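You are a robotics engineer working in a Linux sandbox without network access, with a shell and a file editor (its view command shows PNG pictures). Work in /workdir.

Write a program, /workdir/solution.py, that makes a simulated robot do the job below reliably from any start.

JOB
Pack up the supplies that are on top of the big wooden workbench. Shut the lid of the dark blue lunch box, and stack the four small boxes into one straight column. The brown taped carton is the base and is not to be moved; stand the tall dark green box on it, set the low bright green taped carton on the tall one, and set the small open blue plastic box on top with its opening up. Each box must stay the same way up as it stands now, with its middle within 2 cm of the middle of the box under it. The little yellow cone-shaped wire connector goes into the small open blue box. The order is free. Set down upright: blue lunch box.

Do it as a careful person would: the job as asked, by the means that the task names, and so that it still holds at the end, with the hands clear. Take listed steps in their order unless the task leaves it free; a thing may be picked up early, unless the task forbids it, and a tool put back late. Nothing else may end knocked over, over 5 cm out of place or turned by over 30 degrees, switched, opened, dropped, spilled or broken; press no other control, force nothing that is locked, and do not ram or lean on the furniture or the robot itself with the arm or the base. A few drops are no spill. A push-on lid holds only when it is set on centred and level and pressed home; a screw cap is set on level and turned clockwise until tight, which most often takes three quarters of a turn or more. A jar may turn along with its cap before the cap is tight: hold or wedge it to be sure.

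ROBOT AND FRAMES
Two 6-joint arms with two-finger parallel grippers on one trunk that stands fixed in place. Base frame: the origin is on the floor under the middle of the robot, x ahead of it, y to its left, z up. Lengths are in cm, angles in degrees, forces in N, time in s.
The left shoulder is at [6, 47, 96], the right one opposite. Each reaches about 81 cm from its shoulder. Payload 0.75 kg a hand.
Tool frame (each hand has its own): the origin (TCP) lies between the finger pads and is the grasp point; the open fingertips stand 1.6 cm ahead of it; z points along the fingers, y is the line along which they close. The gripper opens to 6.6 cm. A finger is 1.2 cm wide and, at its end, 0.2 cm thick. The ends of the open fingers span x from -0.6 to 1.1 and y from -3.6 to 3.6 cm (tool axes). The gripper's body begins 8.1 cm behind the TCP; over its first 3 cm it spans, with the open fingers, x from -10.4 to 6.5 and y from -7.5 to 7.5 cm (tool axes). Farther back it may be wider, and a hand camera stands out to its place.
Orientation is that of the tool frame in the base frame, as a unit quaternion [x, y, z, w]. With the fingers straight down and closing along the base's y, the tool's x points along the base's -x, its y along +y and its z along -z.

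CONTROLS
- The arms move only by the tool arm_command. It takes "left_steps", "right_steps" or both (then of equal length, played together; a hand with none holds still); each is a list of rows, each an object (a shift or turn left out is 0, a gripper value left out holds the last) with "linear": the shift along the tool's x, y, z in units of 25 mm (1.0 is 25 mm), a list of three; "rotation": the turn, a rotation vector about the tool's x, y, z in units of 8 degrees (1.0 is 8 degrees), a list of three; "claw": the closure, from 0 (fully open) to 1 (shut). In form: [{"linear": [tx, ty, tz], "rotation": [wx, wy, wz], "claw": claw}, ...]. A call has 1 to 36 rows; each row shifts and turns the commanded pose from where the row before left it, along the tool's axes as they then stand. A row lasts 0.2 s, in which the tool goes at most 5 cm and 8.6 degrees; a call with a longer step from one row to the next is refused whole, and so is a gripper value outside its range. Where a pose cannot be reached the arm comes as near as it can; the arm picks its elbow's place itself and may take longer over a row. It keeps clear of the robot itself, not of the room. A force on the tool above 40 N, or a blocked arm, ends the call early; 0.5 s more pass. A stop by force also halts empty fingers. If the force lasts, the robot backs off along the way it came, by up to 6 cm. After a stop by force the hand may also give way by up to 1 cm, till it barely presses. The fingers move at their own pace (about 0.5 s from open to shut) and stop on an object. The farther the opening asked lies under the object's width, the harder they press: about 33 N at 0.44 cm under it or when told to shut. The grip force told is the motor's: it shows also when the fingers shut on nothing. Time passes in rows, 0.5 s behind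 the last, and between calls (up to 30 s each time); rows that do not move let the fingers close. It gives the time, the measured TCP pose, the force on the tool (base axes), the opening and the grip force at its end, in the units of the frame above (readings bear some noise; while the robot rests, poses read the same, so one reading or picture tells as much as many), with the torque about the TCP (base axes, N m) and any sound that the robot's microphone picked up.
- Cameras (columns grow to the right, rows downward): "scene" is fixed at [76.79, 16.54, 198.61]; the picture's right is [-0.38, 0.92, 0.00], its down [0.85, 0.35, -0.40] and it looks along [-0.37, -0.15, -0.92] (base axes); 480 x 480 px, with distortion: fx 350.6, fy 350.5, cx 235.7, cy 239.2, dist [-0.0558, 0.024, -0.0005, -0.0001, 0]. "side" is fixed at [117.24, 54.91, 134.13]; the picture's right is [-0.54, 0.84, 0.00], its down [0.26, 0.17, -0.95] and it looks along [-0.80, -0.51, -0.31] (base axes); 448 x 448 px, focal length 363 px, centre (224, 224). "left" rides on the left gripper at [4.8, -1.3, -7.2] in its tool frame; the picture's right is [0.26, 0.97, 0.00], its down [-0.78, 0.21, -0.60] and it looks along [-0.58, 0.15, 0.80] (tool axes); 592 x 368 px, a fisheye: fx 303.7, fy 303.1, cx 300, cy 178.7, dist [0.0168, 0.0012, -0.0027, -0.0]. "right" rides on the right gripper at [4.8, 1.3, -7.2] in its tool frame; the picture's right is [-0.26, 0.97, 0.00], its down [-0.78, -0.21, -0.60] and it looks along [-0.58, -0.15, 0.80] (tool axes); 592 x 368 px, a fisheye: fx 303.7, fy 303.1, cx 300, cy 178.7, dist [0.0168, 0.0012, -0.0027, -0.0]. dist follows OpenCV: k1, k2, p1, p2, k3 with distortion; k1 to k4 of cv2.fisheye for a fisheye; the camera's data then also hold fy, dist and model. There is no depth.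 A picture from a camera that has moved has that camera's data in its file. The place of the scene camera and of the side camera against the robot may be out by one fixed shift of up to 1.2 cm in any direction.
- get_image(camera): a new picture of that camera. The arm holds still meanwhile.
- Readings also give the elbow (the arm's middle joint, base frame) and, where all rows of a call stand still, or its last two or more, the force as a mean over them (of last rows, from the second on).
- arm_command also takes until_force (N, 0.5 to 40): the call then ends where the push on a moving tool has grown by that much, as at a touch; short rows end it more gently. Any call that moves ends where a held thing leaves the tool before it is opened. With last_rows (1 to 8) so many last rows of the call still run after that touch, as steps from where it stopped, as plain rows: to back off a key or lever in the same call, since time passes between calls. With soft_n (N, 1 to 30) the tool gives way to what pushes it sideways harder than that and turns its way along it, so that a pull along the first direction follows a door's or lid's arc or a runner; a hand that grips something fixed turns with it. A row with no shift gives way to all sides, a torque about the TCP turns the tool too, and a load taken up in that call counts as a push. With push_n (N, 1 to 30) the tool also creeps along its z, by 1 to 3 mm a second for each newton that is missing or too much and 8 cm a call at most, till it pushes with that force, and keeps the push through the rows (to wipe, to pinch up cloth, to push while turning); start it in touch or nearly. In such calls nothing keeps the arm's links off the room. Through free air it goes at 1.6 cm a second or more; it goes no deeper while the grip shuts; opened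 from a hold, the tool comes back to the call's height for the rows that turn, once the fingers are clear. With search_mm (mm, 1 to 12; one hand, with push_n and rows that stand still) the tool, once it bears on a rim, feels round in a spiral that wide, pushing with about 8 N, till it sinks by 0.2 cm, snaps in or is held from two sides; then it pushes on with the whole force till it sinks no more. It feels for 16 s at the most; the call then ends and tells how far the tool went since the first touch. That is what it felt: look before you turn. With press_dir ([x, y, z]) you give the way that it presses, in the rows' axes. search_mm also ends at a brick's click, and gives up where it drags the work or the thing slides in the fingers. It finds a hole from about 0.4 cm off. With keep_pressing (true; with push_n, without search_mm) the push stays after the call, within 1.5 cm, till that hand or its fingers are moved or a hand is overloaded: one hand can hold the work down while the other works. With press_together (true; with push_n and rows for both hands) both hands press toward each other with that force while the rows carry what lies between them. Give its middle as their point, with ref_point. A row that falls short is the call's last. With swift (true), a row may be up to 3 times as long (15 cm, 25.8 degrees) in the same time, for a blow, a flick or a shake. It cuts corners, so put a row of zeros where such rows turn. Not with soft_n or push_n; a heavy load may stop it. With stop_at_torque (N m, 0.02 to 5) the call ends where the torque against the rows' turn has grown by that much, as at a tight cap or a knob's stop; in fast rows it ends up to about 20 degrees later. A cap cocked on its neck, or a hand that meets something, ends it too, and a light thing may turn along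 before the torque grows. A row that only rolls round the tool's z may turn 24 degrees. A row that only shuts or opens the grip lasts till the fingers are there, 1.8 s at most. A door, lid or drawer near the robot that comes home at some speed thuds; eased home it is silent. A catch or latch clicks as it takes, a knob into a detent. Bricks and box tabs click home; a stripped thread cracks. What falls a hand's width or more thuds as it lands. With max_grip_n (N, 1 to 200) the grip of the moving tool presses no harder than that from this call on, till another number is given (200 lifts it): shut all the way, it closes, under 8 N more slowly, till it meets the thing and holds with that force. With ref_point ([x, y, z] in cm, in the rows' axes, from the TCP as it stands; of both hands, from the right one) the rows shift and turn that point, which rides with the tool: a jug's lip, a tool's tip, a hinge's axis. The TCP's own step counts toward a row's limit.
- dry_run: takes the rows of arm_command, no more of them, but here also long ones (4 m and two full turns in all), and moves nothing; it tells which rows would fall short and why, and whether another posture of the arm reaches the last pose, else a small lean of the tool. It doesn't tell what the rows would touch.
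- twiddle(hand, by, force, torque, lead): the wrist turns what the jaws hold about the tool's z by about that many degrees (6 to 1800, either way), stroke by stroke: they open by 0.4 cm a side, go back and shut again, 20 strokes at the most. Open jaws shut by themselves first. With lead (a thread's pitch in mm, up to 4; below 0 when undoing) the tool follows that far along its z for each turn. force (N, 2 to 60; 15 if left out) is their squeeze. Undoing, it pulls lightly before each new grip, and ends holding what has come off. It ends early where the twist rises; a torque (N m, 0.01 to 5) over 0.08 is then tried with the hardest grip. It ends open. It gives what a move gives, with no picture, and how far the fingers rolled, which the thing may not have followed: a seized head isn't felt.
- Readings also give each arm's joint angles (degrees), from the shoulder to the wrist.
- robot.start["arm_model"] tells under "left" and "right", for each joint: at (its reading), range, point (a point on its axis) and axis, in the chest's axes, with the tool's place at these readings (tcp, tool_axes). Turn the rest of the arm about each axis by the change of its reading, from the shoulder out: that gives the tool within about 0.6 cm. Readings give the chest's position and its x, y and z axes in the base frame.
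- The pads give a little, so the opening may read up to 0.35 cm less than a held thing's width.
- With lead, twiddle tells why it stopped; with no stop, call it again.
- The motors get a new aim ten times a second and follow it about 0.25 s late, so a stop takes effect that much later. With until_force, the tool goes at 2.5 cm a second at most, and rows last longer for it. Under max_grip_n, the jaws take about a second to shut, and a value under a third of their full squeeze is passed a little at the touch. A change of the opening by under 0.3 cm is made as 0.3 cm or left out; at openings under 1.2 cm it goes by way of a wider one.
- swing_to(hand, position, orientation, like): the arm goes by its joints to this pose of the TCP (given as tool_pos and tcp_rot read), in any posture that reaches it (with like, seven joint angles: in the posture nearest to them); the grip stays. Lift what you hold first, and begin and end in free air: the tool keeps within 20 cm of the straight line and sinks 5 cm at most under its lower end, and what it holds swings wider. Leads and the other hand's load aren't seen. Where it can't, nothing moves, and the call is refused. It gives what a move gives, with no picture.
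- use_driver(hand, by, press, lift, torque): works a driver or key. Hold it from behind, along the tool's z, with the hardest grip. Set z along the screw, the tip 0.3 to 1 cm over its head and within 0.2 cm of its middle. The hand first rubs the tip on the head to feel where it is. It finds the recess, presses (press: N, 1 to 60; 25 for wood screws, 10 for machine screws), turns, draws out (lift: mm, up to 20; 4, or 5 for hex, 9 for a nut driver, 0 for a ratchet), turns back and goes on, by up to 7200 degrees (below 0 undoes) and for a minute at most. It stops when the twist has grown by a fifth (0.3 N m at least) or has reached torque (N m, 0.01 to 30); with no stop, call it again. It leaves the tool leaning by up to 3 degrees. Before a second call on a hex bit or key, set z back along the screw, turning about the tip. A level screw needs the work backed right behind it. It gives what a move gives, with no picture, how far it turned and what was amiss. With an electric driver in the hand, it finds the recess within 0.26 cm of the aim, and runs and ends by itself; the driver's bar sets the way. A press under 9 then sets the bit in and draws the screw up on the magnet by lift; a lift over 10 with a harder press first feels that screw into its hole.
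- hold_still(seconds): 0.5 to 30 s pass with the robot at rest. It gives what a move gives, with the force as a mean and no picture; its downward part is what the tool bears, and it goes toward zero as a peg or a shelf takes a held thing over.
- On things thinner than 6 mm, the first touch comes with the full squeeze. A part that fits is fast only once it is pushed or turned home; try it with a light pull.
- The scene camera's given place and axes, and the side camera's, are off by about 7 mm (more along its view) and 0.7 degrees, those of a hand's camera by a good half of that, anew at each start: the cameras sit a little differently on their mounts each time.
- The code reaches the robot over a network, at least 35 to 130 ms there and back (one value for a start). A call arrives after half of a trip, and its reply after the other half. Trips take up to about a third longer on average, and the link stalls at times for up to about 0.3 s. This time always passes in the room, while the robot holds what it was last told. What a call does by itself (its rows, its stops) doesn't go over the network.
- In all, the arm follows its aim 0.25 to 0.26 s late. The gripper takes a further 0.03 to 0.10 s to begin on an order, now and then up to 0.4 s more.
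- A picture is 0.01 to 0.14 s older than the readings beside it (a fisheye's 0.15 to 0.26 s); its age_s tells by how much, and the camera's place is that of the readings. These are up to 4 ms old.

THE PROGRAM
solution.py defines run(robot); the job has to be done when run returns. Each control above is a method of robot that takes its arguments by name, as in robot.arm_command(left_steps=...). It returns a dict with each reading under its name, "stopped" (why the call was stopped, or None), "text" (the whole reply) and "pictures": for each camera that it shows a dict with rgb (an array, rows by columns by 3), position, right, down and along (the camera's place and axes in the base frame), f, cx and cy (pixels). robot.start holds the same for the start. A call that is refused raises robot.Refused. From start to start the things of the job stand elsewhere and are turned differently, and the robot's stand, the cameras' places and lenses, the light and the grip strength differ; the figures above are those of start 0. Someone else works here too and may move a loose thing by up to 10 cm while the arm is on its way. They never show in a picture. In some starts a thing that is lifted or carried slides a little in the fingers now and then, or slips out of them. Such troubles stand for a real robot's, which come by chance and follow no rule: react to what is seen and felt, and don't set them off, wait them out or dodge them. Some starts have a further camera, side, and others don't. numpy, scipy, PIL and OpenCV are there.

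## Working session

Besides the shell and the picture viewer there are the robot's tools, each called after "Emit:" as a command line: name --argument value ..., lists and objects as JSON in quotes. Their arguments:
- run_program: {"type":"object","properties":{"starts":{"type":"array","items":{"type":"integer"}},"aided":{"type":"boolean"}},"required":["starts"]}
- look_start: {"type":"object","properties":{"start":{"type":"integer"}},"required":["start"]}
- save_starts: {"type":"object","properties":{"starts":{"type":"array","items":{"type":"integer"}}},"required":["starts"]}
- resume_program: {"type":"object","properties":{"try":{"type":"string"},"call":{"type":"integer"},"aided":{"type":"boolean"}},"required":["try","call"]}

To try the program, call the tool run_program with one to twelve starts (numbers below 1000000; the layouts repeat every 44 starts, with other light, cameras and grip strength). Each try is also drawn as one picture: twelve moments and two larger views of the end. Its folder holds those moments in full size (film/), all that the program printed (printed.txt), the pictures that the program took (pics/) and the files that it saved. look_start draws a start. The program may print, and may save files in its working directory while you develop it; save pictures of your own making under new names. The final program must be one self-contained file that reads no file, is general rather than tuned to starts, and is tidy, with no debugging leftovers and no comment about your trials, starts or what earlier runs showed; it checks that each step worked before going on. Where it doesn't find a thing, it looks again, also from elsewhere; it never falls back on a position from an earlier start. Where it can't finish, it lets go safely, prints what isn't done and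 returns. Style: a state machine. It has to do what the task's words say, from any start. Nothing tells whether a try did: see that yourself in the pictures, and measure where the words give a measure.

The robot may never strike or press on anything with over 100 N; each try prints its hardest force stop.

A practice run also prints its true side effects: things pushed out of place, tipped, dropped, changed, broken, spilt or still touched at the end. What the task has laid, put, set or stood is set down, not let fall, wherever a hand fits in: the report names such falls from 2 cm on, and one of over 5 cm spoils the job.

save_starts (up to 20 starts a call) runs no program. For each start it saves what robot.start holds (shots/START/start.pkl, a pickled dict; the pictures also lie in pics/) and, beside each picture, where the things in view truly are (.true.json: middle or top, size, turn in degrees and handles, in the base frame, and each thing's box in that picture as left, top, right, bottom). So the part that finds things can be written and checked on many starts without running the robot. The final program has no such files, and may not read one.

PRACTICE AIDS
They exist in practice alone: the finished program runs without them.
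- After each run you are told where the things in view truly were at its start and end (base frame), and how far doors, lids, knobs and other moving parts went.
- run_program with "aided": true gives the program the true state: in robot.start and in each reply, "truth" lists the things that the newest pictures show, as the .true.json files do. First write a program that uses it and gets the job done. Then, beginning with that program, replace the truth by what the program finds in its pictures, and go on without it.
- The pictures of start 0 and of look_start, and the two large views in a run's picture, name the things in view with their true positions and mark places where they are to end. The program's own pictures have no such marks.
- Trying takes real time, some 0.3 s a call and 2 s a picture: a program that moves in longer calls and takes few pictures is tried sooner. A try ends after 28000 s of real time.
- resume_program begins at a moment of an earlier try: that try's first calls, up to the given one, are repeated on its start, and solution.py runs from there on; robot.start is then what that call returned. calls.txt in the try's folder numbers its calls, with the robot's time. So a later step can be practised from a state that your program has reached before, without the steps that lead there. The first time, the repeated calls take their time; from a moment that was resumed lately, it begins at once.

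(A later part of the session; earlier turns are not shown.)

```bash
cd /workdir; mkdir -p dev; cat > dev/summ.py <<'E'
import json,glob,pickle,numpy as np
for s in range(60):
    th={}
    seen={}
    for c in ['scene','side','left','right']:
        try: d=json.load(open(f'shots/{s}/pics/000_{c}.true.json'))
        except Exception: continue
        for t in d['things']:
            th[t['name']]=t; seen.setdefault(t['name'],[]).append(c[:2])
    st=pickle.load(open(f'shots/{s}/start.pkl','rb'))
    print(s,'side' in st['pictures'],st['chest position'],st['left_tool_pos'],st['right_tool_pos'],st['pictures']['scene']['position'].round(0), st['pictures']['scene']['rgb'].shape)
    for n,t in th.items():
        if 'size' in t: print('    ',n,t['centre'],t['size'],t['yaw'],t['tilt'],seen[n])
        else: print('    ',n,t['centre'],t['pivot'],t['axis'],t['now'],t['shut_open'],t['handles'],seen[n])
E
python3 dev/summ.py | head -215
```

```text
0 True [0.02, 0.0, 96.01] [30.0, 47.01, 115.78] [30.06, -47.01, 115.83] [ 77.  17. 199.] (480, 480, 3)
     lunch box lid [42.8, -39.0, 101.0] [46.9, -39.0, 94.4] [0.0, -1.0, 0.0] 105.0 [0.0, 105.0] [[42.6, -39.0, 108.1]] ['sc', 'si', 'le', 'ri']
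     screw box [49.0, -18.6, 97.5] [8.5, 6.0, 15.0] 0.0 0 ['sc', 'si', 'le', 'ri']
     box of cabinet screws [64.9, -6.8, 93.0] [11.0, 7.0, 6.0] -127.0 0 ['sc', 'si', 'le', 'ri']
     box of brads [66.4, 12.7, 92.0] [9.0, 5.0, 4.0] 0.0 0 ['sc', 'si', 'le', 'ri']
     wall box [60.7, 43.8, 93.5] [9.5, 5.7, 7.0] 0.0 0 ['sc', 'si', 'le', 'ri']
     wire connector [62.1, 24.6, 91.2] [2.4, 1.5, 2.4] 125.0 0 ['sc', 'si', 'le', 'ri']
     lunch box [54.0, -39.0, 92.1] [21.0, 13.8, 4.3] 90.0 0 ['sc', 'si', 'le', 'ri']
1 True [-0.0, 0.0, 96.0] [30.06, 46.95, 118.86] [25.35, -14.18, 119.16] [ 68.  24. 202.] (480, 480, 3)
     lunch box lid [42.8, -39.0, 101.0] [46.9, -39.0, 94.4] [0.0, -1.0, 0.0] 105.0 [0.0, 105.0] [[42.6, -39.0, 108.1]] ['sc', 'si', 'le', 'ri']
     screw box [64.2, -8.0, 97.5] [8.5, 6.0, 15.0] 0.0 0 ['sc', 'si', 'le', 'ri']
     box of cabinet screws [51.0, 1.8, 93.0] [11.0, 7.0, 6.0] 46.0 0 ['sc', 'si', 'le', 'ri']
     box of brads [50.3, 21.8, 92.0] [9.0, 5.0, 4.0] 0.0 0 ['sc', 'si', 'le', 'ri']
     wall box [55.3, 29.2, 93.5] [9.5, 5.7, 7.0] 0.0 0 ['sc', 'si', 'le', 'ri']
     wire connector [65.2, 20.6, 91.2] [2.4, 1.5, 2.4] 71.0 0 ['sc', 'si', 'le', 'ri']
2 True [0.0, 0.01, 96.0] [26.38, 12.13, 119.1] [26.46, -12.0, 119.1] [ 73. -18. 199.] (480, 480, 3)
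     lunch box lid [42.8, -39.0, 101.0] [46.9, -39.0, 94.4] [0.0, -1.0, 0.0] 105.0 [0.0, 105.0] [[42.6, -39.0, 108.1]] ['sc', 'si', 'le', 'ri']
     screw box [64.0, -22.9, 97.5] [8.5, 6.0, 15.0] 0.0 0 ['sc', 'si', 'le', 'ri']
     box of cabinet screws [50.0, 2.3, 93.0] [11.0, 7.0, 6.0] -33.0 0 ['sc', 'si', 'le', 'ri']
     box of brads [61.4, 16.5, 92.0] [9.0, 5.0, 4.0] 0.0 0 ['sc', 'si', 'le', 'ri']
     wall box [64.9, 39.6, 93.5] [9.5, 5.7, 7.0] 0.0 0 ['sc', 'si', 'le', 'ri']
     wire connector [62.4, 31.1, 91.2] [2.4, 1.5, 2.4] -78.0 0 ['sc', 'si', 'le', 'ri']
3 True [-0.01, 0.0, 95.99] [30.04, 46.98, 118.54] [26.53, -11.63, 119.02] [ 63.  24. 203.] (480, 480, 3)
     lunch box lid [42.8, -39.0, 101.0] [46.9, -39.0, 94.4] [0.0, -1.0, 0.0] 105.0 [0.0, 105.0] [[42.6, -39.0, 108.1]] ['sc', 'si', 'le', 'ri']
     screw box [64.8, -17.7, 97.5] [8.5, 6.0, 15.0] 0.0 0 ['sc', 'si', 'le', 'ri']
     box of cabinet screws [58.1, -1.7, 93.0] [11.0, 7.0, 6.0] -125.0 0 ['sc', 'si', 'le', 'ri']
     box of brads [65.8, 16.8, 92.0] [9.0, 5.0, 4.0] 0.0 0 ['sc', 'si', 'le', 'ri']
     wall box [57.3, 30.6, 93.5] [9.5, 5.7, 7.0] 0.0 0 ['sc', 'si', 'le', 'ri']
     wire connector [46.9, 12.1, 91.2] [2.4, 1.5, 2.4] -42.0 0 ['sc', 'si', 'le', 'ri']
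4 True [-0.01, -0.01, 96.0] [30.09, 47.0, 118.71] [26.06, -12.78, 119.07] [ 64.  33. 201.] (480, 480, 3)
     lunch box lid [42.8, -39.0, 101.0] [46.9, -39.0, 94.4] [0.0, -1.0, 0.0] 105.0 [0.0, 105.0] [[42.6, -39.0, 108.1]] ['sc', 'si', 'le', 'ri']
     screw box [63.9, -10.2, 97.5] [8.5, 6.0, 15.0] 0.0 0 ['sc', 'si', 'le', 'ri']
     box of cabinet screws [52.0, -11.8, 93.0] [11.0, 7.0, 6.0] -118.0 0 ['sc', 'si', 'le', 'ri']
     box of brads [60.8, 7.6, 92.0] [9.0, 5.0, 4.0] 0.0 0 ['sc', 'si', 'le', 'ri']
     wall box [66.8, 34.6, 93.5] [9.5, 5.7, 7.0] 0.0 0 ['sc', 'si', 'le', 'ri']
     wire connector [65.2, 20.4, 91.2] [2.4, 1.5, 2.4] 21.0 0 ['sc', 'si', 'le', 'ri']
5 True [0.0, 0.0, 96.0] [26.33, 12.34, 119.15] [30.09, -47.01, 115.84] [ 58.  15. 204.] (480, 480, 3)
     lunch box lid [47.8, -34.0, 101.0] [51.9, -34.0, 94.4] [0.0, -1.0, 0.0] 105.0 [0.0, 105.0] [[47.6, -34.0, 108.1]] ['sc', 'si', 'le', 'ri']
     screw box [58.5, -3.6, 97.5] [8.5, 6.0, 15.0] 0.0 0 ['sc', 'si', 'le', 'ri']
     box of cabinet screws [57.4, 7.9, 93.0] [11.0, 7.0, 6.0] 112.0 0 ['sc', 'si', 'le', 'ri']
     box of brads [69.3, 9.7, 92.0] [9.0, 5.0, 4.0] 0.0 0 ['sc', 'si', 'le', 'ri']
     wall box [66.7, 42.8, 93.5] [9.5, 5.7, 7.0] 0.0 0 ['sc', 'si', 'le', 'ri']
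     wire connector [58.8, 26.2, 91.2] [2.4, 1.5, 2.4] 49.0 0 ['sc', 'si', 'le', 'ri']
     lunch box [59.0, -34.0, 92.1] [21.0, 13.8, 4.3] 90.0 0 ['sc', 'si', 'le', 'ri']
6 True [-0.02, 0.0, 96.01] [30.07, 47.03, 118.86] [29.44, -19.74, 119.15] [ 76. -17. 202.] (480, 480, 3)
     lunch box lid [42.8, -49.0, 101.0] [46.9, -49.0, 94.4] [0.0, -1.0, 0.0] 105.0 [0.0, 105.0] [[42.6, -49.0, 108.1]] ['sc', 'si', 'le', 'ri']
     screw box [48.3, -26.8, 97.5] [8.5, 6.0, 15.0] 0.0 0 ['sc', 'si', 'le', 'ri']
     box of cabinet screws [61.7, -14.1, 93.0] [11.0, 7.0, 6.0] -121.0 0 ['sc', 'si', 'le', 'ri']
     box of brads [59.5, -1.6, 92.0] [9.0, 5.0, 4.0] 0.0 0 ['sc', 'si', 'le', 'ri']
     wall box [57.8, 29.9, 93.5] [9.5, 5.7, 7.0] 0.0 0 ['sc', 'si', 'le', 'ri']
     wire connector [51.0, 10.0, 91.2] [2.4, 1.5, 2.4] 176.0 0 ['sc', 'si', 'le', 'ri']
7 True [0.0, 0.0, 96.0] [30.06, 46.97, 118.82] [25.9, -13.1, 119.14] [ 64.  25. 201.] (480, 480, 3)
     lunch box lid [42.8, -39.0, 101.0] [46.9, -39.0, 94.4] [0.0, -1.0, 0.0] 105.0 [0.0, 105.0] [[42.6, -39.0, 108.1]] ['sc', 'si', 'le', 'ri']
     screw box [62.2, -20.8, 97.5] [8.5, 6.0, 15.0] 0.0 0 ['sc', 'si', 'le', 'ri']
     box of cabinet screws [59.4, -1.7, 93.0] [11.0, 7.0, 6.0] -163.0 0 ['sc', 'si', 'le', 'ri']
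     box of brads [48.4, 15.1, 92.0] [9.0, 5.0, 4.0] 0.0 0 ['sc', 'si', 'le', 'ri']
     wall box [59.1, 39.7, 93.5] [9.5, 5.7, 7.0] 0.0 0 ['sc', 'si', 'le', 'ri']
     wire connector [59.3, 18.3, 91.2] [2.4, 1.5, 2.4] -75.0 0 ['sc', 'si', 'le', 'ri']
8 True [-0.01, -0.01, 95.98] [30.07, 47.0, 118.96] [25.29, -14.17, 119.14] [ 74. -11. 200.] (480, 480, 3)
     lunch box lid [42.8, -34.0, 101.0] [46.9, -34.0, 94.4] [0.0, -1.0, 0.0] 105.0 [0.0, 105.0] [[42.6, -34.0, 108.1]] ['sc', 'si', 'le', 'ri']
     screw box [53.3, -18.7, 97.5] [8.5, 6.0, 15.0] 0.0 0 ['sc', 'si', 'le', 'ri']
     box of cabinet screws [50.5, -3.8, 93.0] [11.0, 7.0, 6.0] -51.0 0 ['sc', 'si', 'le', 'ri']
     box of brads [55.1, 12.5, 92.0] [9.0, 5.0, 4.0] 0.0 0 ['sc', 'si', 'le', 'ri']
     wall box [65.5, 44.8, 93.5] [9.5, 5.7, 7.0] 0.0 0 ['sc', 'si', 'le', 'ri']
     wire connector [62.2, 22.6, 91.2] [2.4, 1.5, 2.4] -86.0 0 ['sc', 'si', 'le', 'ri']
     lunch box [54.0, -34.0, 92.1] [21.0, 13.8, 4.3] 90.0 0 ['sc', 'si', 'le', 'ri']
9 True [-0.01, 0.01, 96.0] [30.05, 46.99, 118.73] [26.38, -12.1, 119.15] [ 76.   3. 203.] (480, 480, 3)
     lunch box lid [42.8, -39.0, 101.0] [46.9, -39.0, 94.4] [0.0, -1.0, 0.0] 105.0 [0.0, 105.0] [[42.6, -39.0, 108.1]] ['sc', 'si', 'le', 'ri']
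     screw box [52.0, -7.9, 97.5] [8.5, 6.0, 15.0] 0.0 0 ['sc', 'si', 'le', 'ri']
     box of cabinet screws [62.1, 0.7, 93.0] [11.0, 7.0, 6.0] -95.0 0 ['sc', 'si', 'le', 'ri']
     box of brads [49.6, 13.7, 92.0] [9.0, 5.0, 4.0] 0.0 0 ['sc', 'si', 'le', 'ri']
     wall box [66.7, 36.5, 93.5] [9.5, 5.7, 7.0] 0.0 0 ['sc', 'si', 'le', 'ri']
     wire connector [59.4, 19.4, 91.2] [2.4, 1.5, 2.4] -47.0 0 ['sc', 'si', 'le', 'ri']
10 True [-0.02, -0.01, 96.0] [30.03, 46.99, 115.81] [30.05, -46.99, 115.83] [ 73. -14. 204.] (480, 480, 3)
     lunch box lid [47.8, -34.0, 101.0] [51.9, -34.0, 94.4] [0.0, -1.0, 0.0] 105.0 [0.0, 105.0] [[47.6, -34.0, 108.1]] ['sc', 'si', 'le', 'ri']
     screw box [62.6, -18.0, 97.5] [8.5, 6.0, 15.0] 0.0 0 ['sc', 'si', 'le', 'ri']
     box of cabinet screws [62.2, 2.0, 93.0] [11.0, 7.0, 6.0] -46.0 0 ['sc', 'si', 'le', 'ri']
     box of brads [62.7, 18.9, 92.0] [9.0, 5.0, 4.0] 0.0 0 ['sc', 'si', 'le', 'ri']
     wall box [69.1, 45.7, 93.5] [9.5, 5.7, 7.0] 0.0 0 ['sc', 'si', 'le', 'ri']
     wire connector [57.3, 36.7, 91.2] [2.4, 1.5, 2.4] -49.0 0 ['sc', 'si', 'le', 'ri']
     lunch box [59.0, -34.0, 92.1] [21.0, 13.8, 4.3] 90.0 0 ['sc', 'si', 'le', 'ri']
11 True [0.01, -0.01, 96.0] [25.71, 13.45, 119.13] [27.14, -63.81, 118.36] [ 60. -37. 212.] (480, 480, 3)
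     lunch box lid [47.8, -34.0, 101.0] [51.9, -34.0, 94.4] [0.0, -1.0, 0.0] 105.0 [0.0, 105.0] [[47.6, -34.0, 108.1]] ['sc', 'si', 'le', 'ri']
     screw box [55.2, -10.0, 97.5] [8.5, 6.0, 15.0] 0.0 0 ['sc', 'si', 'le', 'ri']
     box of cabinet screws [57.9, 9.9, 93.0] [11.0, 7.0, 6.0] 53.0 0 ['sc', 'si', 'le', 'ri']
     box of brads [64.0, 23.2, 92.0] [9.0, 5.0, 4.0] 0.0 0 ['sc', 'si', 'le', 'ri']
     wall box [58.0, 52.9, 93.5] [9.5, 5.7, 7.0] 0.0 0 ['sc', 'si', 'le', 'ri']
     wire connector [53.6, 26.4, 91.2] [2.4, 1.5, 2.4] -81.0 0 ['sc', 'si', 'le', 'ri']
12 True [0.0, -0.01, 96.0] [30.06, 47.04, 115.76] [30.02, -47.02, 115.79] [ 72. -12. 203.] (480, 480, 3)
     lunch box lid [47.8, -34.0, 101.0] [51.9, -34.0, 94.4] [0.0, -1.0, 0.0] 105.0 [0.0, 105.0] [[47.6, -34.0, 108.1]] ['sc', 'si', 'le', 'ri']
     screw box [71.5, -13.7, 97.5] [8.5, 6.0, 15.0] 0.0 0 ['sc', 'si', 'le', 'ri']
     box of cabinet screws [61.6, 0.8, 93.0] [11.0, 7.0, 6.0] -29.0 0 ['sc', 'si', 'le', 'ri']
     box of brads [53.2, 15.8, 92.0] [9.0, 5.0, 4.0] 0.0 0 ['sc', 'si', 'le', 'ri']
     wall box [63.9, 38.4, 93.5] [9.5, 5.7, 7.0] 0.0 0 ['sc', 'si', 'le', 'ri']
     wire connector [58.2, 23.8, 91.2] [2.4, 1.5, 2.4] -174.0 0 ['sc', 'si', 'le', 'ri']
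     lunch box [59.0, -34.0, 92.1] [21.0, 13.8, 4.3] 90.0 0 ['sc', 'si', 'le', 'ri']
13 True [0.02, -0.02, 95.99] [25.99, 13.01, 119.1] [25.72, -13.37, 119.14] [ 53. -26. 196.] (480, 480, 3)
     lunch box lid [42.8, -34.0, 101.0] [46.9, -34.0, 94.4] [0.0, -1.0, 0.0] 105.0 [0.0, 105.0] [[42.6, -34.0, 108.1]] ['sc', 'si', 'le', 'ri']
     screw box [56.3, -6.4, 97.5] [8.5, 6.0, 15.0] 0.0 0 ['sc', 'si', 'le', 'ri']
     box of cabinet screws [58.9, 3.9, 93.0] [11.0, 7.0, 6.0] -5.0 0 ['sc', 'si', 'le', 'ri']
     box of brads [59.3, 14.4, 92.0] [9.0, 5.0, 4.0] 0.0 0 ['sc', 'si', 'le', 'ri']
     wall box [59.8, 33.1, 93.5] [9.5, 5.7, 7.0] 0.0 0 ['sc', 'si', 'le', 'ri']
     wire connector [46.6, 29.9, 91.2] [2.4, 1.5, 2.4] 48.0 0 ['sc', 'si', 'le', 'ri']
     lunch box [54.0, -34.0, 92.1] [21.0, 13.8, 4.3] 90.0 0 ['sc', 'si', 'le', 'ri']
14 True [0.02, 0.0, 95.99] [30.09, 47.05, 118.62] [26.02, -12.86, 119.05] [ 58.  15. 206.] (480, 480, 3)
     lunch box lid [42.8, -39.0, 101.0] [46.9, -39.0, 94.4] [0.0, -1.0, 0.0] 105.0 [0.0, 105.0] [[42.6, -39.0, 108.1]] ['sc', 'si', 'le', 'ri']
     screw box [49.1, -2.3, 97.5] [8.5, 6.0, 15.0] 0.0 0 ['sc', 'si', 'le', 'ri']
     box of cabinet screws [62.4, -1.9, 93.0] [11.0, 7.0, 6.0] 23.0 0 ['sc', 'si', 'le', 'ri']
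     box of brads [48.3, 12.5, 92.0] [9.0, 5.0, 4.0] 0.0 0 ['sc', 'si', 'le', 'ri']
     wall box [55.1, 34.1, 93.5] [9.5, 5.7, 7.0] 0.0 0 ['sc', 'si', 'le', 'ri']
     wire connector [62.1, 24.7, 91.2] [2.4, 1.5, 2.4] 43.0 0 ['sc', 'si', 'le', 'ri']
15 True [0.01, 0.01, 95.98] [30.07, 47.0, 119.1] [28.32, -21.37, 119.2] [ 60.  -2. 207.] (480, 480, 3)
     lunch box lid [42.8, -49.0, 101.0] [46.9, -49.0, 94.4] [0.0, -1.0, 0.0] 105.0 [0.0, 105.0] [[42.6, -49.0, 108.1]] ['sc', 'si', 'le', 'ri']
     screw box [61.7, -21.3, 97.5] [8.5, 6.0, 15.0] 0.0 0 ['sc', 'si', 'le', 'ri']
     box of cabinet screws [61.5, -9.2, 93.0] [11.0, 7.0, 6.0] 36.0 0 ['sc', 'si', 'le', 'ri']
     box of brads [56.3, 5.3, 92.0] [9.0, 5.0, 4.0] 0.0 0 ['sc', 'si', 'le', 'ri']
     wall box [48.3, 33.5, 93.5] [9.5, 5.7, 7.0] 0.0 0 ['sc', 'si', 'le', 'ri']
     wire connector [66.1, 15.1, 91.2] [2.4, 1.5, 2.4] -55.0 0 ['sc', 'si', 'le', 'ri']
16 True [0.01, 0.01, 96.01] [30.08, 46.99, 118.8] [25.77, -13.34, 119.11] [ 61.  15. 205.] (480, 480, 3)
     lunch box lid [47.8, -44.0, 101.0] [51.9, -44.0, 94.4] [0.0, -1.0, 0.0] 105.0 [0.0, 105.0] [[47.6, -44.0, 108.1]] ['sc', 'si', 'le', 'ri']
     screw box [55.4, -26.2, 97.5] [8.5, 6.0, 15.0] 0.0 0 ['sc', 'si', 'le', 'ri']
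     box of cabinet screws [65.9, -5.5, 93.0] [11.0, 7.0, 6.0] -155.0 0 ['sc', 'si', 'le', 'ri']
     box of brads [60.7, 3.9, 92.0] [9.0, 5.0, 4.0] 0.0 0 ['sc', 'si', 'le', 'ri']
     wall box [55.4, 36.5, 93.5] [9.5, 5.7, 7.0] 0.0 0 ['sc', 'si', 'le', 'ri']
     wire connector [65.6, 21.2, 91.2] [2.4, 1.5, 2.4] 52.0 0 ['sc', 'si', 'le', 'ri']
17 True [0.01, 0.01, 95.99] [30.05, 47.0, 118.9] [26.05, -12.76, 119.06] [ 57.  33. 202.] (480, 480, 3)
     lunch box lid [42.8, -44.0, 101.0] [46.9, -44.0, 94.4] [0.0, -1.0, 0.0] 105.0 [0.0, 105.0] [[42.6, -44.0, 108.1]] ['sc', 'si', 'le', 'ri']
     screw box [50.9, -12.7, 97.5] [8.5, 6.0, 15.0] 0.0 0 ['sc', 'si', 'le', 'ri']
     box of cabinet screws [64.5, -11.1, 93.0] [11.0, 7.0, 6.0] -2.0 0 ['sc', 'si', 'le', 'ri']
     box of brads [57.2, 19.8, 92.0] [9.0, 5.0, 4.0] 0.0 0 ['sc', 'si', 'le', 'ri']
     wall box [60.1, 35.9, 93.5] [9.5, 5.7, 7.0] 0.0 0 ['sc', 'si', 'le', 'ri']
     wire connector [56.0, 14.7, 91.2] [2.4, 1.5, 2.4] 19.0 0 ['sc', 'si', 'le', 'ri']
18 True [0.0, 0.0, 96.01] [30.04, 47.0, 115.79] [30.04, -47.0, 115.82] [ 58.   3. 203.] (480, 480, 3)
     lunch box lid [42.8, -34.0, 101.0] [46.9, -34.0, 94.4] [0.0, -1.0, 0.0] 105.0 [0.0, 105.0] [[42.6, -34.0, 108.1]] ['sc', 'si', 'le', 'ri']
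     screw box [49.2, 1.9, 97.5] [8.5, 6.0, 15.0] 0.0 0 ['sc', 'si', 'le', 'ri']
     box of cabinet screws [58.5, 6.9, 93.0] [11.0, 7.0, 6.0] 90.0 0 ['sc', 'si', 'le', 'ri']
     box of brads [61.2, 24.7, 92.0] [9.0, 5.0, 4.0] 0.0 0 ['sc', 'si', 'le', 'ri']
     wall box [48.4, 25.8, 93.5] [9.5, 5.7, 7.0] 0.0 0 ['sc', 'si', 'le', 'ri']
     wire connector [48.0, 31.9, 91.2] [2.4, 1.5, 2.4] 37.0 0 ['sc', 'si', 'le', 'ri']
     lunch box [54.0, -34.0, 92.1] [21.0, 13.8, 4.3] 90.0 0 ['sc', 'si', 'le', 'ri']
19 True [-0.02, 0.01, 96.0] [30.07, 46.98, 118.98] [28.38, -21.23, 119.18] [ 62.  18. 205.] (480, 480, 3)
     lunch box lid [42.8, -49.0, 101.0] [46.9, -49.0, 94.4] [0.0, -1.0, 0.0] 105.0 [0.0, 105.0] [[42.6, -49.0, 108.1]] ['sc', 'si', 'le', 'ri']
     screw box [59.0, -31.5, 97.5] [8.5, 6.0, 15.0] 0.0 0 ['sc', 'si', 'le', 'ri']
     box of cabinet screws [65.2, -8.4, 93.0] [11.0, 7.0, 6.0] 60.0 0 ['sc', 'si', 'le', 'ri']
     box of brads [49.9, 6.8, 92.0] [9.0, 5.0, 4.0] 0.0 0 ['sc', 'si', 'le', 'ri']
     wall box [63.8, 24.3, 93.5] [9.5, 5.7, 7.0] 0.0 0 ['sc', 'si', 'le', 'ri']
     wire connector [60.5, 14.9, 91.2] [2.4, 1.5, 2.4] -14.0 0 ['sc', 'si', 'le', 'ri']
20 True [0.02, -0.02, 95.99] [26.17, 12.71, 119.09] [26.16, -12.53, 119.11] [ 58.  35. 197.] (480, 480, 3)
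     lunch box lid [42.8, -39.0, 101.0] [46.9, -39.0, 94.4] [0.0, -1.0, 0.0] 105.0 [0.0, 105.0] [[42.6, -39.0, 108.1]] ['sc', 'si', 'le', 'ri']
     screw box [61.1, -8.6, 97.5] [8.5, 6.0, 15.0] 0.0 0 ['sc', 'si', 'le', 'ri']
     box of cabinet screws [53.8, 2.9, 93.0] [11.0, 7.0, 6.0] -112.0 0 ['sc', 'si', 'le', 'ri']
     box of brads [62.3, 14.1, 92.0] [9.0, 5.0, 4.0] 0.0 0 ['sc', 'si', 'le', 'ri']
     wall box [60.1, 38.3, 93.5] [9.5, 5.7, 7.0] 0.0 0 ['sc', 'si', 'le', 'ri']
     wire connector [63.6, 28.9, 91.2] [2.4, 1.5, 2.4] -85.0 0 ['sc', 'si', 'le', 'ri']
21 True [-0.01, 0.02, 96.0] [30.08, 47.03, 118.62] [30.33, -18.36, 119.09] [ 57.  28. 203.] (480, 480, 3)
     lunch box lid [42.8, -49.0, 101.0] [46.9, -49.0, 94.4] [0.0, -1.0, 0.0] 105.0 [0.0, 105.0] [[42.6, -49.0, 108.1]] ['sc', 'si', 'le', 'ri']
     screw box [65.7, -22.5, 97.5] [8.5, 6.0, 15.0] 0.0 0 ['sc', 'si', 'le', 'ri']
     box of cabinet screws [61.7, -10.3, 93.0] [11.0, 7.0, 6.0] -156.0 0 ['sc', 'si', 'le', 'ri']
     box of brads [53.7, 0.4, 92.0] [9.0, 5.0, 4.0] 0.0 0 ['sc', 'si', 'le', 'ri']
     wall box [52.4, 21.7, 93.5] [9.5, 5.7, 7.0] 0.0 0 ['sc', 'si', 'le', 'ri']
     wire connector [63.9, 14.3, 91.2] [2.4, 1.5, 2.4] -72.0 0 ['sc', 'si', 'le', 'ri']
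22 True [-0.0, -0.0, 96.02] [30.07, 47.02, 118.82] [25.79, -13.34, 119.07] [ 66.  12. 207.] (480, 480, 3)
     lunch box lid [47.8, -44.0, 101.0] [51.9, -44.0, 94.4] [0.0, -1.0, 0.0] 105.0 [0.0, 105.0] [[47.6, -44.0, 108.1]] ['sc', 'si', 'le', 'ri']
     screw box [69.8, -15.7, 97.5] [8.5, 6.0, 15.0] 0.0 0 ['sc', 'si', 'le', 'ri']
     box of cabinet screws [63.8, -4.0, 93.0] [11.0, 7.0, 6.0] -48.0 0 ['sc', 'si', 'le', 'ri']
     box of brads [53.9, 12.5, 92.0] [9.0, 5.0, 4.0] 0.0 0 ['sc', 'si', 'le', 'ri']
     wall box [63.4, 40.7, 93.5] [9.5, 5.7, 7.0] 0.0 0 ['sc', 'si', 'le', 'ri']
     wire connector [64.9, 25.4, 91.2] [2.4, 1.5, 2.4] 14.0 0 ['sc', 'si', 'le', 'ri']
23 True [0.01, 0.01, 95.99] [30.04, 46.96, 118.8] [29.41, -19.65, 119.16] [ 55.  33. 202.] (480, 480, 3)
     lunch box lid [42.8, -49.0, 101.0] [46.9, -49.0, 94.4] [0.0, -1.0, 0.0] 105.0 [0.0, 105.0] [[42.6, -49.0, 108.1]] ['sc', 'si', 'le', 'ri']
     screw box [56.7, -25.3, 97.5] [8.5, 6.0, 15.0] 0.0 0 ['sc', 'si', 'le', 'ri']
     box of cabinet screws [66.2, -7.7, 93.0] [11.0, 7.0, 6.0] 27.0 0 ['sc', 'si', 'le', 'ri']
     box of brads [53.2, 5.9, 92.0] [9.0, 5.0, 4.0] 0.0 0 ['sc', 'si', 'le', 'ri']
     wall box [62.2, 13.5, 93.5] [9.5, 5.7, 7.0] 0.0 0 ['sc', 'si', 'le', 'ri']
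     wire connector [47.1, 25.9, 91.2] [2.4, 1.5, 2.4] -93.0 0 ['sc', 'si', 'le', 'ri']
24 True [0.01, 0.0, 96.01] [29.7, 19.43, 119.17] [30.03, -47.01, 115.82] [ 58.   7. 202.] (480, 480, 3)
     lunch box lid [42.8, -29.0, 101.0] [46.9, -29.0, 94.4] [0.0, -1.0, 0.0] 105.0 [0.0, 105.0] [[42.6, -29.0, 108.1]] ['sc', 'si', 'le', 'ri']
     screw box [48.9, -5.5, 97.5] [8.5, 6.0, 15.0] 0.0 0 ['sc', 'si', 'le', 'ri']
     box of cabinet screws [49.4, 5.8, 93.0] [11.0, 7.0, 6.0] -122.0 0 ['sc', 'si', 'le', 'ri']
     box of brads [53.1, 17.0, 92.0] [9.0, 5.0, 4.0] 0.0 0 ['sc', 'si', 'le', 'ri']
     wall box [50.6, 42.1, 93.5] [9.5, 5.7, 7.0] 0.0 0 ['sc', 'si', 'le', 'ri']
     wire connector [56.8, 35.6, 91.2] [2.4, 1.5, 2.4] -36.0 0 ['sc', 'si', 'le', 'ri']
     lunch box [54.0, -29.0, 92.1] [21.0, 13.8, 4.3] 90.0 0 ['sc', 'si', 'le', 'ri']
25 True [0.0, -0.01, 96.0] [25.79, 13.28, 119.16] [30.07, -47.0, 115.86] [ 54.  40. 202.] (480, 480, 3)
     lunch box lid [42.8, -29.0, 101.0] [46.9, -29.0, 94.4] [0.0, -1.0, 0.0] 105.0 [0.0, 105.0] [[42.6, -29.0, 108.1]] ['sc', 'si', 'le', 'ri']
     screw box [62.7, -7.3, 97.5] [8.5, 6.0, 15.0] 0.0 0 ['sc', 'si', 'le', 'ri']
     box of cabinet screws [53.5, 6.6, 93.0] [11.0, 7.0, 6.0] -120.0 0 ['sc', 'si', 'le', 'ri']
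     box of brads [53.0, 21.3, 92.0] [9.0, 5.0, 4.0] 0.0 0 ['sc', 'si', 'le', 'ri']
     wall box [49.0, 54.0, 93.5] [9.5, 5.7, 7.0] 0.0 0 ['sc', 'si', 'le', 'ri']
     wire connector [61.9, 23.8, 91.2] [2.4, 1.5, 2.4] 158.0 0 ['sc', 'si', 'le', 'ri']
     lunch box [54.0, -29.0, 92.1] [21.0, 13.8, 4.3] 90.0 0 ['sc', 'si', 'le', 'ri']
26 True [0.01, 0.0, 96.02] [30.05, 47.01, 118.47] [26.55, -11.71, 119.07] [ 53.  -4. 206.] (480, 480, 3)
     lunch box lid [42.8, -39.0, 101.0] [46.9, -39.0, 94.4] [0.0, -1.0, 0.0] 105.0 [0.0, 105.0] [[42.6, -39.0, 108.1]] ['sc', 'si', 'le', 'ri']
     screw box [64.8, -12.8, 97.5] [8.5, 6.0, 15.0] 0.0 0 ['sc', 'si', 'le', 'ri']
     box of cabinet screws [61.8, -0.6, 93.0] [11.0, 7.0, 6.0] 125.0 0 ['sc', 'si', 'le', 'ri']
     box of brads [59.8, 11.7, 92.0] [9.0, 5.0, 4.0] 0.0 0 ['sc', 'si', 'le', 'ri']
     wall box [57.1, 28.0, 93.5] [9.5, 5.7, 7.0] 0.0 0 ['sc', 'si', 'le', 'ri']
     wire connector [54.0, 18.5, 91.2] [2.4, 1.5, 2.4] -13.0 0 ['sc', 'si', 'le', 'ri']
27 True [-0.01, 0.02, 96.0] [30.06, 46.99, 118.81] [25.94, -13.04, 119.07] [ 64.   7. 203.] (480, 480, 3)
     lunch box lid [42.8, -39.0, 101.0] [46.9, -39.0, 94.4] [0.0, -1.0, 0.0] 105.0 [0.0, 105.0] [[42.6, -39.0, 108.1]] ['sc', 'si', 'le', 'ri']
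     screw box [49.4, -12.7, 97.5] [8.5, 6.0, 15.0] 0.0 0 ['sc', 'si', 'le', 'ri']
     box of cabinet screws [50.0, -2.0, 93.0] [11.0, 7.0, 6.0] -110.0 0 ['sc', 'si', 'le', 'ri']
     box of brads [55.1, 16.6, 92.0] [9.0, 5.0, 4.0] 0.0 0 ['sc', 'si', 'le', 'ri']
     wall box [53.0, 41.3, 93.5] [9.5, 5.7, 7.0] 0.0 0 ['sc', 'si', 'le', 'ri']
     wire connector [56.5, 9.7, 91.2] [2.4, 1.5, 2.4] 82.0 0 ['sc', 'si', 'le', 'ri']
28 True [-0.0, 0.01, 96.0] [30.08, 46.95, 118.7] [26.27, -12.34, 119.13] [ 79.  32. 232.] (480, 480, 3)
     lunch box lid [42.8, -39.0, 101.0] [46.9, -39.0, 94.4] [0.0, -1.0, 0.0] 105.0 [0.0, 105.0] [[42.6, -39.0, 108.1]] ['sc', 'si', 'le', 'ri']
     screw box [51.0, -17.0, 97.5] [8.5, 6.0, 15.0] 0.0 0 ['sc', 'si', 'le', 'ri']
     box of cabinet screws [51.6, -0.3, 93.0] [11.0, 7.0, 6.0] 107.0 0 ['sc', 'si', 'le', 'ri']
     box of brads [56.9, 10.2, 92.0] [9.0, 5.0, 4.0] 0.0 0 ['sc', 'si', 'le', 'ri']
     wall box [54.9, 36.1, 93.5] [9.5, 5.7, 7.0] 0.0 0 ['sc', 'si', 'le', 'ri']
     wire connector [48.2, 21.8, 91.2] [2.4, 1.5, 2.4] 126.0 0 ['sc', 'si', 'le', 'ri']
29 True [0.02, 0.01, 96.0] [29.63, 19.42, 119.21] [30.07, -46.96, 115.8] [ 53.  -2. 204.] (480, 480, 3)
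     lunch box lid [42.8, -29.0, 101.0] [46.9, -29.0, 94.4] [0.0, -1.0, 0.0] 105.0 [0.0, 105.0] [[42.6, -29.0, 108.1]] ['sc', 'si', 'le', 'ri']
     screw box [60.0, -2.6, 97.5] [8.5, 6.0, 15.0] 0.0 0 ['sc', 'si', 'le', 'ri']Traceback (most recent call last):
  File "/workdir/dev/summ.py", line 13, in <module>
    if 'size' in t: print('    ',n,t['centre'],t['size'],t['yaw'],t['tilt'],seen[n])
                    ~~~~~^^^^^^^^^^^^^^^^^^^^^^^^^^^^^^^^^^^^^^^^^^^^^^^^^^^^^^^^^^^
BrokenPipeError: [Errno 32] Broken pipe
```

```bash
cd /workdir; cat > dev/summ.py <<'E'
import json,glob,pickle,numpy as np
for s in range(60):
    th={}
    for c in ['scene','side','left','right']:
        try: d=json.load(open(f'shots/{s}/pics/000_{c}.true.json'))
        except Exception: continue
        for t in d['things']:
            th[t['name']]=t
    st=pickle.load(open(f'shots/{s}/start.pkl','rb'))
    f=lambda n:'%s %3.0f,%3.0f/%4d'%(n[-5:],*th[n]['centre'][:2],th[n]['yaw'])
    print(s,'side' in st['pictures'],'L',np.round(st['left_tool_pos']),'R',np.round(st['right_tool_pos']),th['lunch box lid']['pivot'],th['lunch box lid']['axis'][0],th['lunch box lid']['now'],*[f(n) for n in ['screw box','box of cabinet screws','box of brads','wall box','wire connector']],th['screw box']['foot_top_z'])
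E
python3 dev/summ.py | tail -32
cat > dev/mont.py <<'E'
import sys,pickle,numpy as np,cv2
cam=sys.argv[1]; ss=list(map(int,sys.argv[3:]))
ims=[]
for s in ss:
    st=pickle.load(open(f'shots/{s}/start.pkl','rb'))
    im=st['pictures'][cam]['rgb'].copy(); cv2.putText(im,str(s),(5,20),0,0.7,(255,0,0),2); ims.append(im)
n=3
while len(ims)%n: ims.append(ims[0]*0)
M=np.vstack([np.hstack(ims[i:i+n]) for i in range(0,len(ims),n)])
cv2.imwrite(sys.argv[2],M[...,::-1])
E
python3 dev/mont.py scene dev/m1.png 0 1 2 3 4 5 6 7 8;python3 dev/mont.py scene dev/m2.png 9 10 11 12 13 14 15 28 44; python3 dev/mont.py side dev/m3.png 0 1 2 3 4 5
```

```text
28 True L [ 30.  47. 119.] R [ 26. -12. 119.] [46.9, -39.0, 94.4] 0.0 105.0 w box  51,-17/   0 crews  52, -0/ 107 brads  57, 10/   0 l box  55, 36/   0 ector  48, 22/ 126 [90.0, 105.0]
29 True L [ 30.  19. 119.] R [ 30. -47. 116.] [46.9, -29.0, 94.4] 0.0 105.0 w box  60, -3/   0 crews  54, 14/ -90 brads  59, 24/   0 l box  51, 44/   0 ector  62, 38/  65 [90.0, 105.0]
30 True L [ 30.  18. 119.] R [ 30. -47. 116.] [46.9, -29.0, 94.4] 0.0 105.0 w box  62, -9/   0 crews  64,  5/ 170 brads  60, 28/   0 l box  50, 48/   0 ector  48, 39/  51 [90.0, 105.0]
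31 True L [ 30.  47. 119.] R [ 23. -68. 118.] [46.9, -44.0, 94.4] 0.0 105.0 w box  54,-23/   0 crews  58, -5/ 167 brads  63, 13/   0 l box  58, 40/   0 ector  60, 21/ 153 [90.0, 105.0]
32 True L [ 30.  47. 119.] R [ 30. -18. 119.] [46.9, -44.0, 94.4] 0.0 105.0 w box  65,-24/   0 crews  56, -9/ -49 brads  49, 21/   0 l box  58, 33/   0 ector  51, 14/ 126 [90.0, 105.0]
33 True L [ 30.  47. 119.] R [ 29. -20. 119.] [46.9, -39.0, 94.4] 0.0 105.0 w box  63,-20/   0 crews  59, -3/ 111 brads  60, 19/   0 l box  56, 34/   0 ector  62, 13/-118 [90.0, 105.0]
34 True L [ 26.  13. 119.] R [ 30. -47. 116.] [46.9, -29.0, 94.4] 0.0 105.0 w box  54, -9/   0 crews  66,  6/-126 brads  58, 21/   0 l box  59, 38/   0 ector  50, 18/ 117 [90.0, 105.0]
35 True L [ 30.  47. 119.] R [ 30. -19. 119.] [46.9, -49.0, 94.4] 0.0 105.0 w box  67,-20/   0 crews  62, -6/  87 brads  48,  3/   0 l box  66, 30/   0 ector  57,  5/  21 [90.0, 105.0]
36 True L [ 26.  12. 119.] R [ 30. -47. 116.] [46.9, -39.0, 94.4] 0.0 105.0 w box  62,-10/   0 crews  58,  1/ 165 brads  60, 10/   0 l box  61, 38/   0 ector  56, 32/  96 [90.0, 105.0]
37 True L [ 30.  47. 119.] R [ 29. -20. 119.] [51.9, -44.0, 94.4] 0.0 105.0 w box  66,-20/   0 crews  66, -7/  35 brads  56,  8/   0 l box  68, 37/   0 ector  62, 24/  77 [90.0, 105.0]
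38 True L [ 26.  12. 119.] R [ 30. -47. 116.] [46.9, -29.0, 94.4] 0.0 105.0 w box  57, -0/   0 crews  59, 10/  13 brads  58, 25/   0 l box  64, 34/   0 ector  50, 44/  48 [90.0, 105.0]
39 True L [ 30.  47. 119.] R [ 29. -20. 119.] [46.9, -49.0, 94.4] 0.0 105.0 w box  66,-23/   0 crews  55, -7/  17 brads  66,  9/   0 l box  50, 30/   0 ector  46,  2/  93 [90.0, 105.0]
40 True L [ 30.  47. 119.] R [ 29. -20. 119.] [51.9, -44.0, 94.4] 0.0 105.0 w box  69,-25/   0 crews  67,-15/  28 brads  63, 11/   0 l box  56, 28/   0 ector  51, 18/ -58 [90.0, 105.0]
41 True L [ 26.  12. 119.] R [ 30. -47. 116.] [51.9, -34.0, 94.4] 0.0 105.0 w box  69,-11/   0 crews  57, 16/  82 brads  68, 18/   0 l box  58, 32/   0 ector  70, 31/-103 [90.0, 105.0]
42 True L [ 26.  12. 119.] R [ 30. -47. 116.] [46.9, -29.0, 94.4] 0.0 105.0 w box  57, -4/   0 crews  65, 14/-145 brads  50, 18/   0 l box  52, 35/   0 ector  67, 32/  -6 [90.0, 105.0]
43 True L [ 30.  47. 119.] R [ 26. -13. 119.] [46.9, -34.0, 94.4] 0.0 105.0 w box  63, -5/   0 crews  50, -5/  -5 brads  59, 14/   0 l box  57, 34/   0 ector  57, 41/ -15 [90.0, 105.0]
44 True L [ 30.  47. 116.] R [ 30. -47. 116.] [46.9, -39.0, 94.4] 0.0 105.0 w box  49,-19/   0 crews  65, -7/-127 brads  66, 13/   0 l box  61, 44/   0 ector  62, 25/ 125 [90.0, 105.0]
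45 True L [ 30.  47. 119.] R [ 26. -13. 119.] [46.9, -39.0, 94.4] 0.0 105.0 w box  64, -8/   0 crews  51,  2/  46 brads  50, 22/   0 l box  55, 29/   0 ector  65, 21/  71 [90.0, 105.0]
46 True L [ 30.  47. 119.] R [ 26. -14. 119.] [46.9, -39.0, 94.4] 0.0 105.0 w box  64,-23/   0 crews  50,  2/ -33 brads  61, 16/   0 l box  65, 40/   0 ector  62, 31/ -78 [90.0, 105.0]
47 True L [ 30.  47. 119.] R [ 26. -13. 119.] [46.9, -39.0, 94.4] 0.0 105.0 w box  65,-18/   0 crews  58, -2/-125 brads  66, 17/   0 l box  57, 31/   0 ector  47, 12/ -42 [90.0, 105.0]
48 True L [ 30.  47. 119.] R [ 26. -14. 119.] [46.9, -39.0, 94.4] 0.0 105.0 w box  64,-10/   0 crews  52,-12/-118 brads  61,  8/   0 l box  67, 35/   0 ector  65, 20/  21 [90.0, 105.0]
49 True L [ 26.  12. 119.] R [ 26. -13. 119.] [51.9, -34.0, 94.4] 0.0 105.0 w box  58, -4/   0 crews  57,  8/ 112 brads  69, 10/   0 l box  67, 43/   0 ector  59, 26/  49 [90.0, 105.0]
50 True L [ 30.  47. 119.] R [ 31. -28. 119.] [46.9, -49.0, 94.4] 0.0 105.0 w box  48,-27/   0 crews  62,-14/-121 brads  60, -2/   0 l box  58, 30/   0 ector  51, 10/ 176 [90.0, 105.0]
51 True L [ 30.  47. 119.] R [ 30. -19. 119.] [46.9, -39.0, 94.4] 0.0 105.0 w box  62,-21/   0 crews  59, -2/-163 brads  48, 15/   0 l box  59, 40/   0 ector  59, 18/ -75 [90.0, 105.0]
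52 True L [ 30.  47. 119.] R [ 26. -12. 119.] [46.9, -34.0, 94.4] 0.0 105.0 w box  53,-19/   0 crews  50, -4/ -51 brads  55, 12/   0 l box  66, 45/   0 ector  62, 23/ -86 [90.0, 105.0]
53 True L [ 30.  47. 119.] R [ 26. -13. 119.] [46.9, -39.0, 94.4] 0.0 105.0 w box  52, -8/   0 crews  62,  1/ -95 brads  50, 14/   0 l box  67, 36/   0 ector  59, 19/ -47 [90.0, 105.0]
54 True L [ 30.  47. 116.] R [ 30. -47. 116.] [51.9, -34.0, 94.4] 0.0 105.0 w box  63,-18/   0 crews  62,  2/ -46 brads  63, 19/   0 l box  69, 46/   0 ector  57, 37/ -49 [90.0, 105.0]
55 True L [ 26.  14. 119.] R [ 30. -47. 116.] [51.9, -34.0, 94.4] 0.0 105.0 w box  55,-10/   0 crews  58, 10/  53 brads  64, 23/   0 l box  58, 53/   0 ector  54, 26/ -80 [90.0, 105.0]
56 True L [ 26.  13. 119.] R [ 30. -47. 116.] [51.9, -34.0, 94.4] 0.0 105.0 w box  72,-14/   0 crews  62,  1/ -29 brads  53, 16/   0 l box  64, 38/   0 ector  58, 24/-174 [90.0, 105.0]
57 True L [ 30.  47. 116.] R [ 30. -47. 116.] [46.9, -34.0, 94.4] 0.0 105.0 w box  56, -6/   0 crews  59,  4/  -5 brads  59, 14/   0 l box  60, 33/   0 ector  47, 30/  48 [90.0, 105.0]
58 True L [ 30.  47. 116.] R [ 30. -47. 116.] [46.9, -39.0, 94.4] 0.0 105.0 w box  49, -2/   0 crews  62, -2/  23 brads  48, 12/   0 l box  55, 34/   0 ector  62, 25/  43 [90.0, 105.0]
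59 True L [ 30.  47. 119.] R [ 28. -22. 119.] [46.9, -49.0, 94.4] 0.0 105.0 w box  62,-21/   0 crews  62, -9/  36 brads  56,  5/   0 l box  48, 34/   0 ector  66, 15/ -55 [90.0, 105.0]
```

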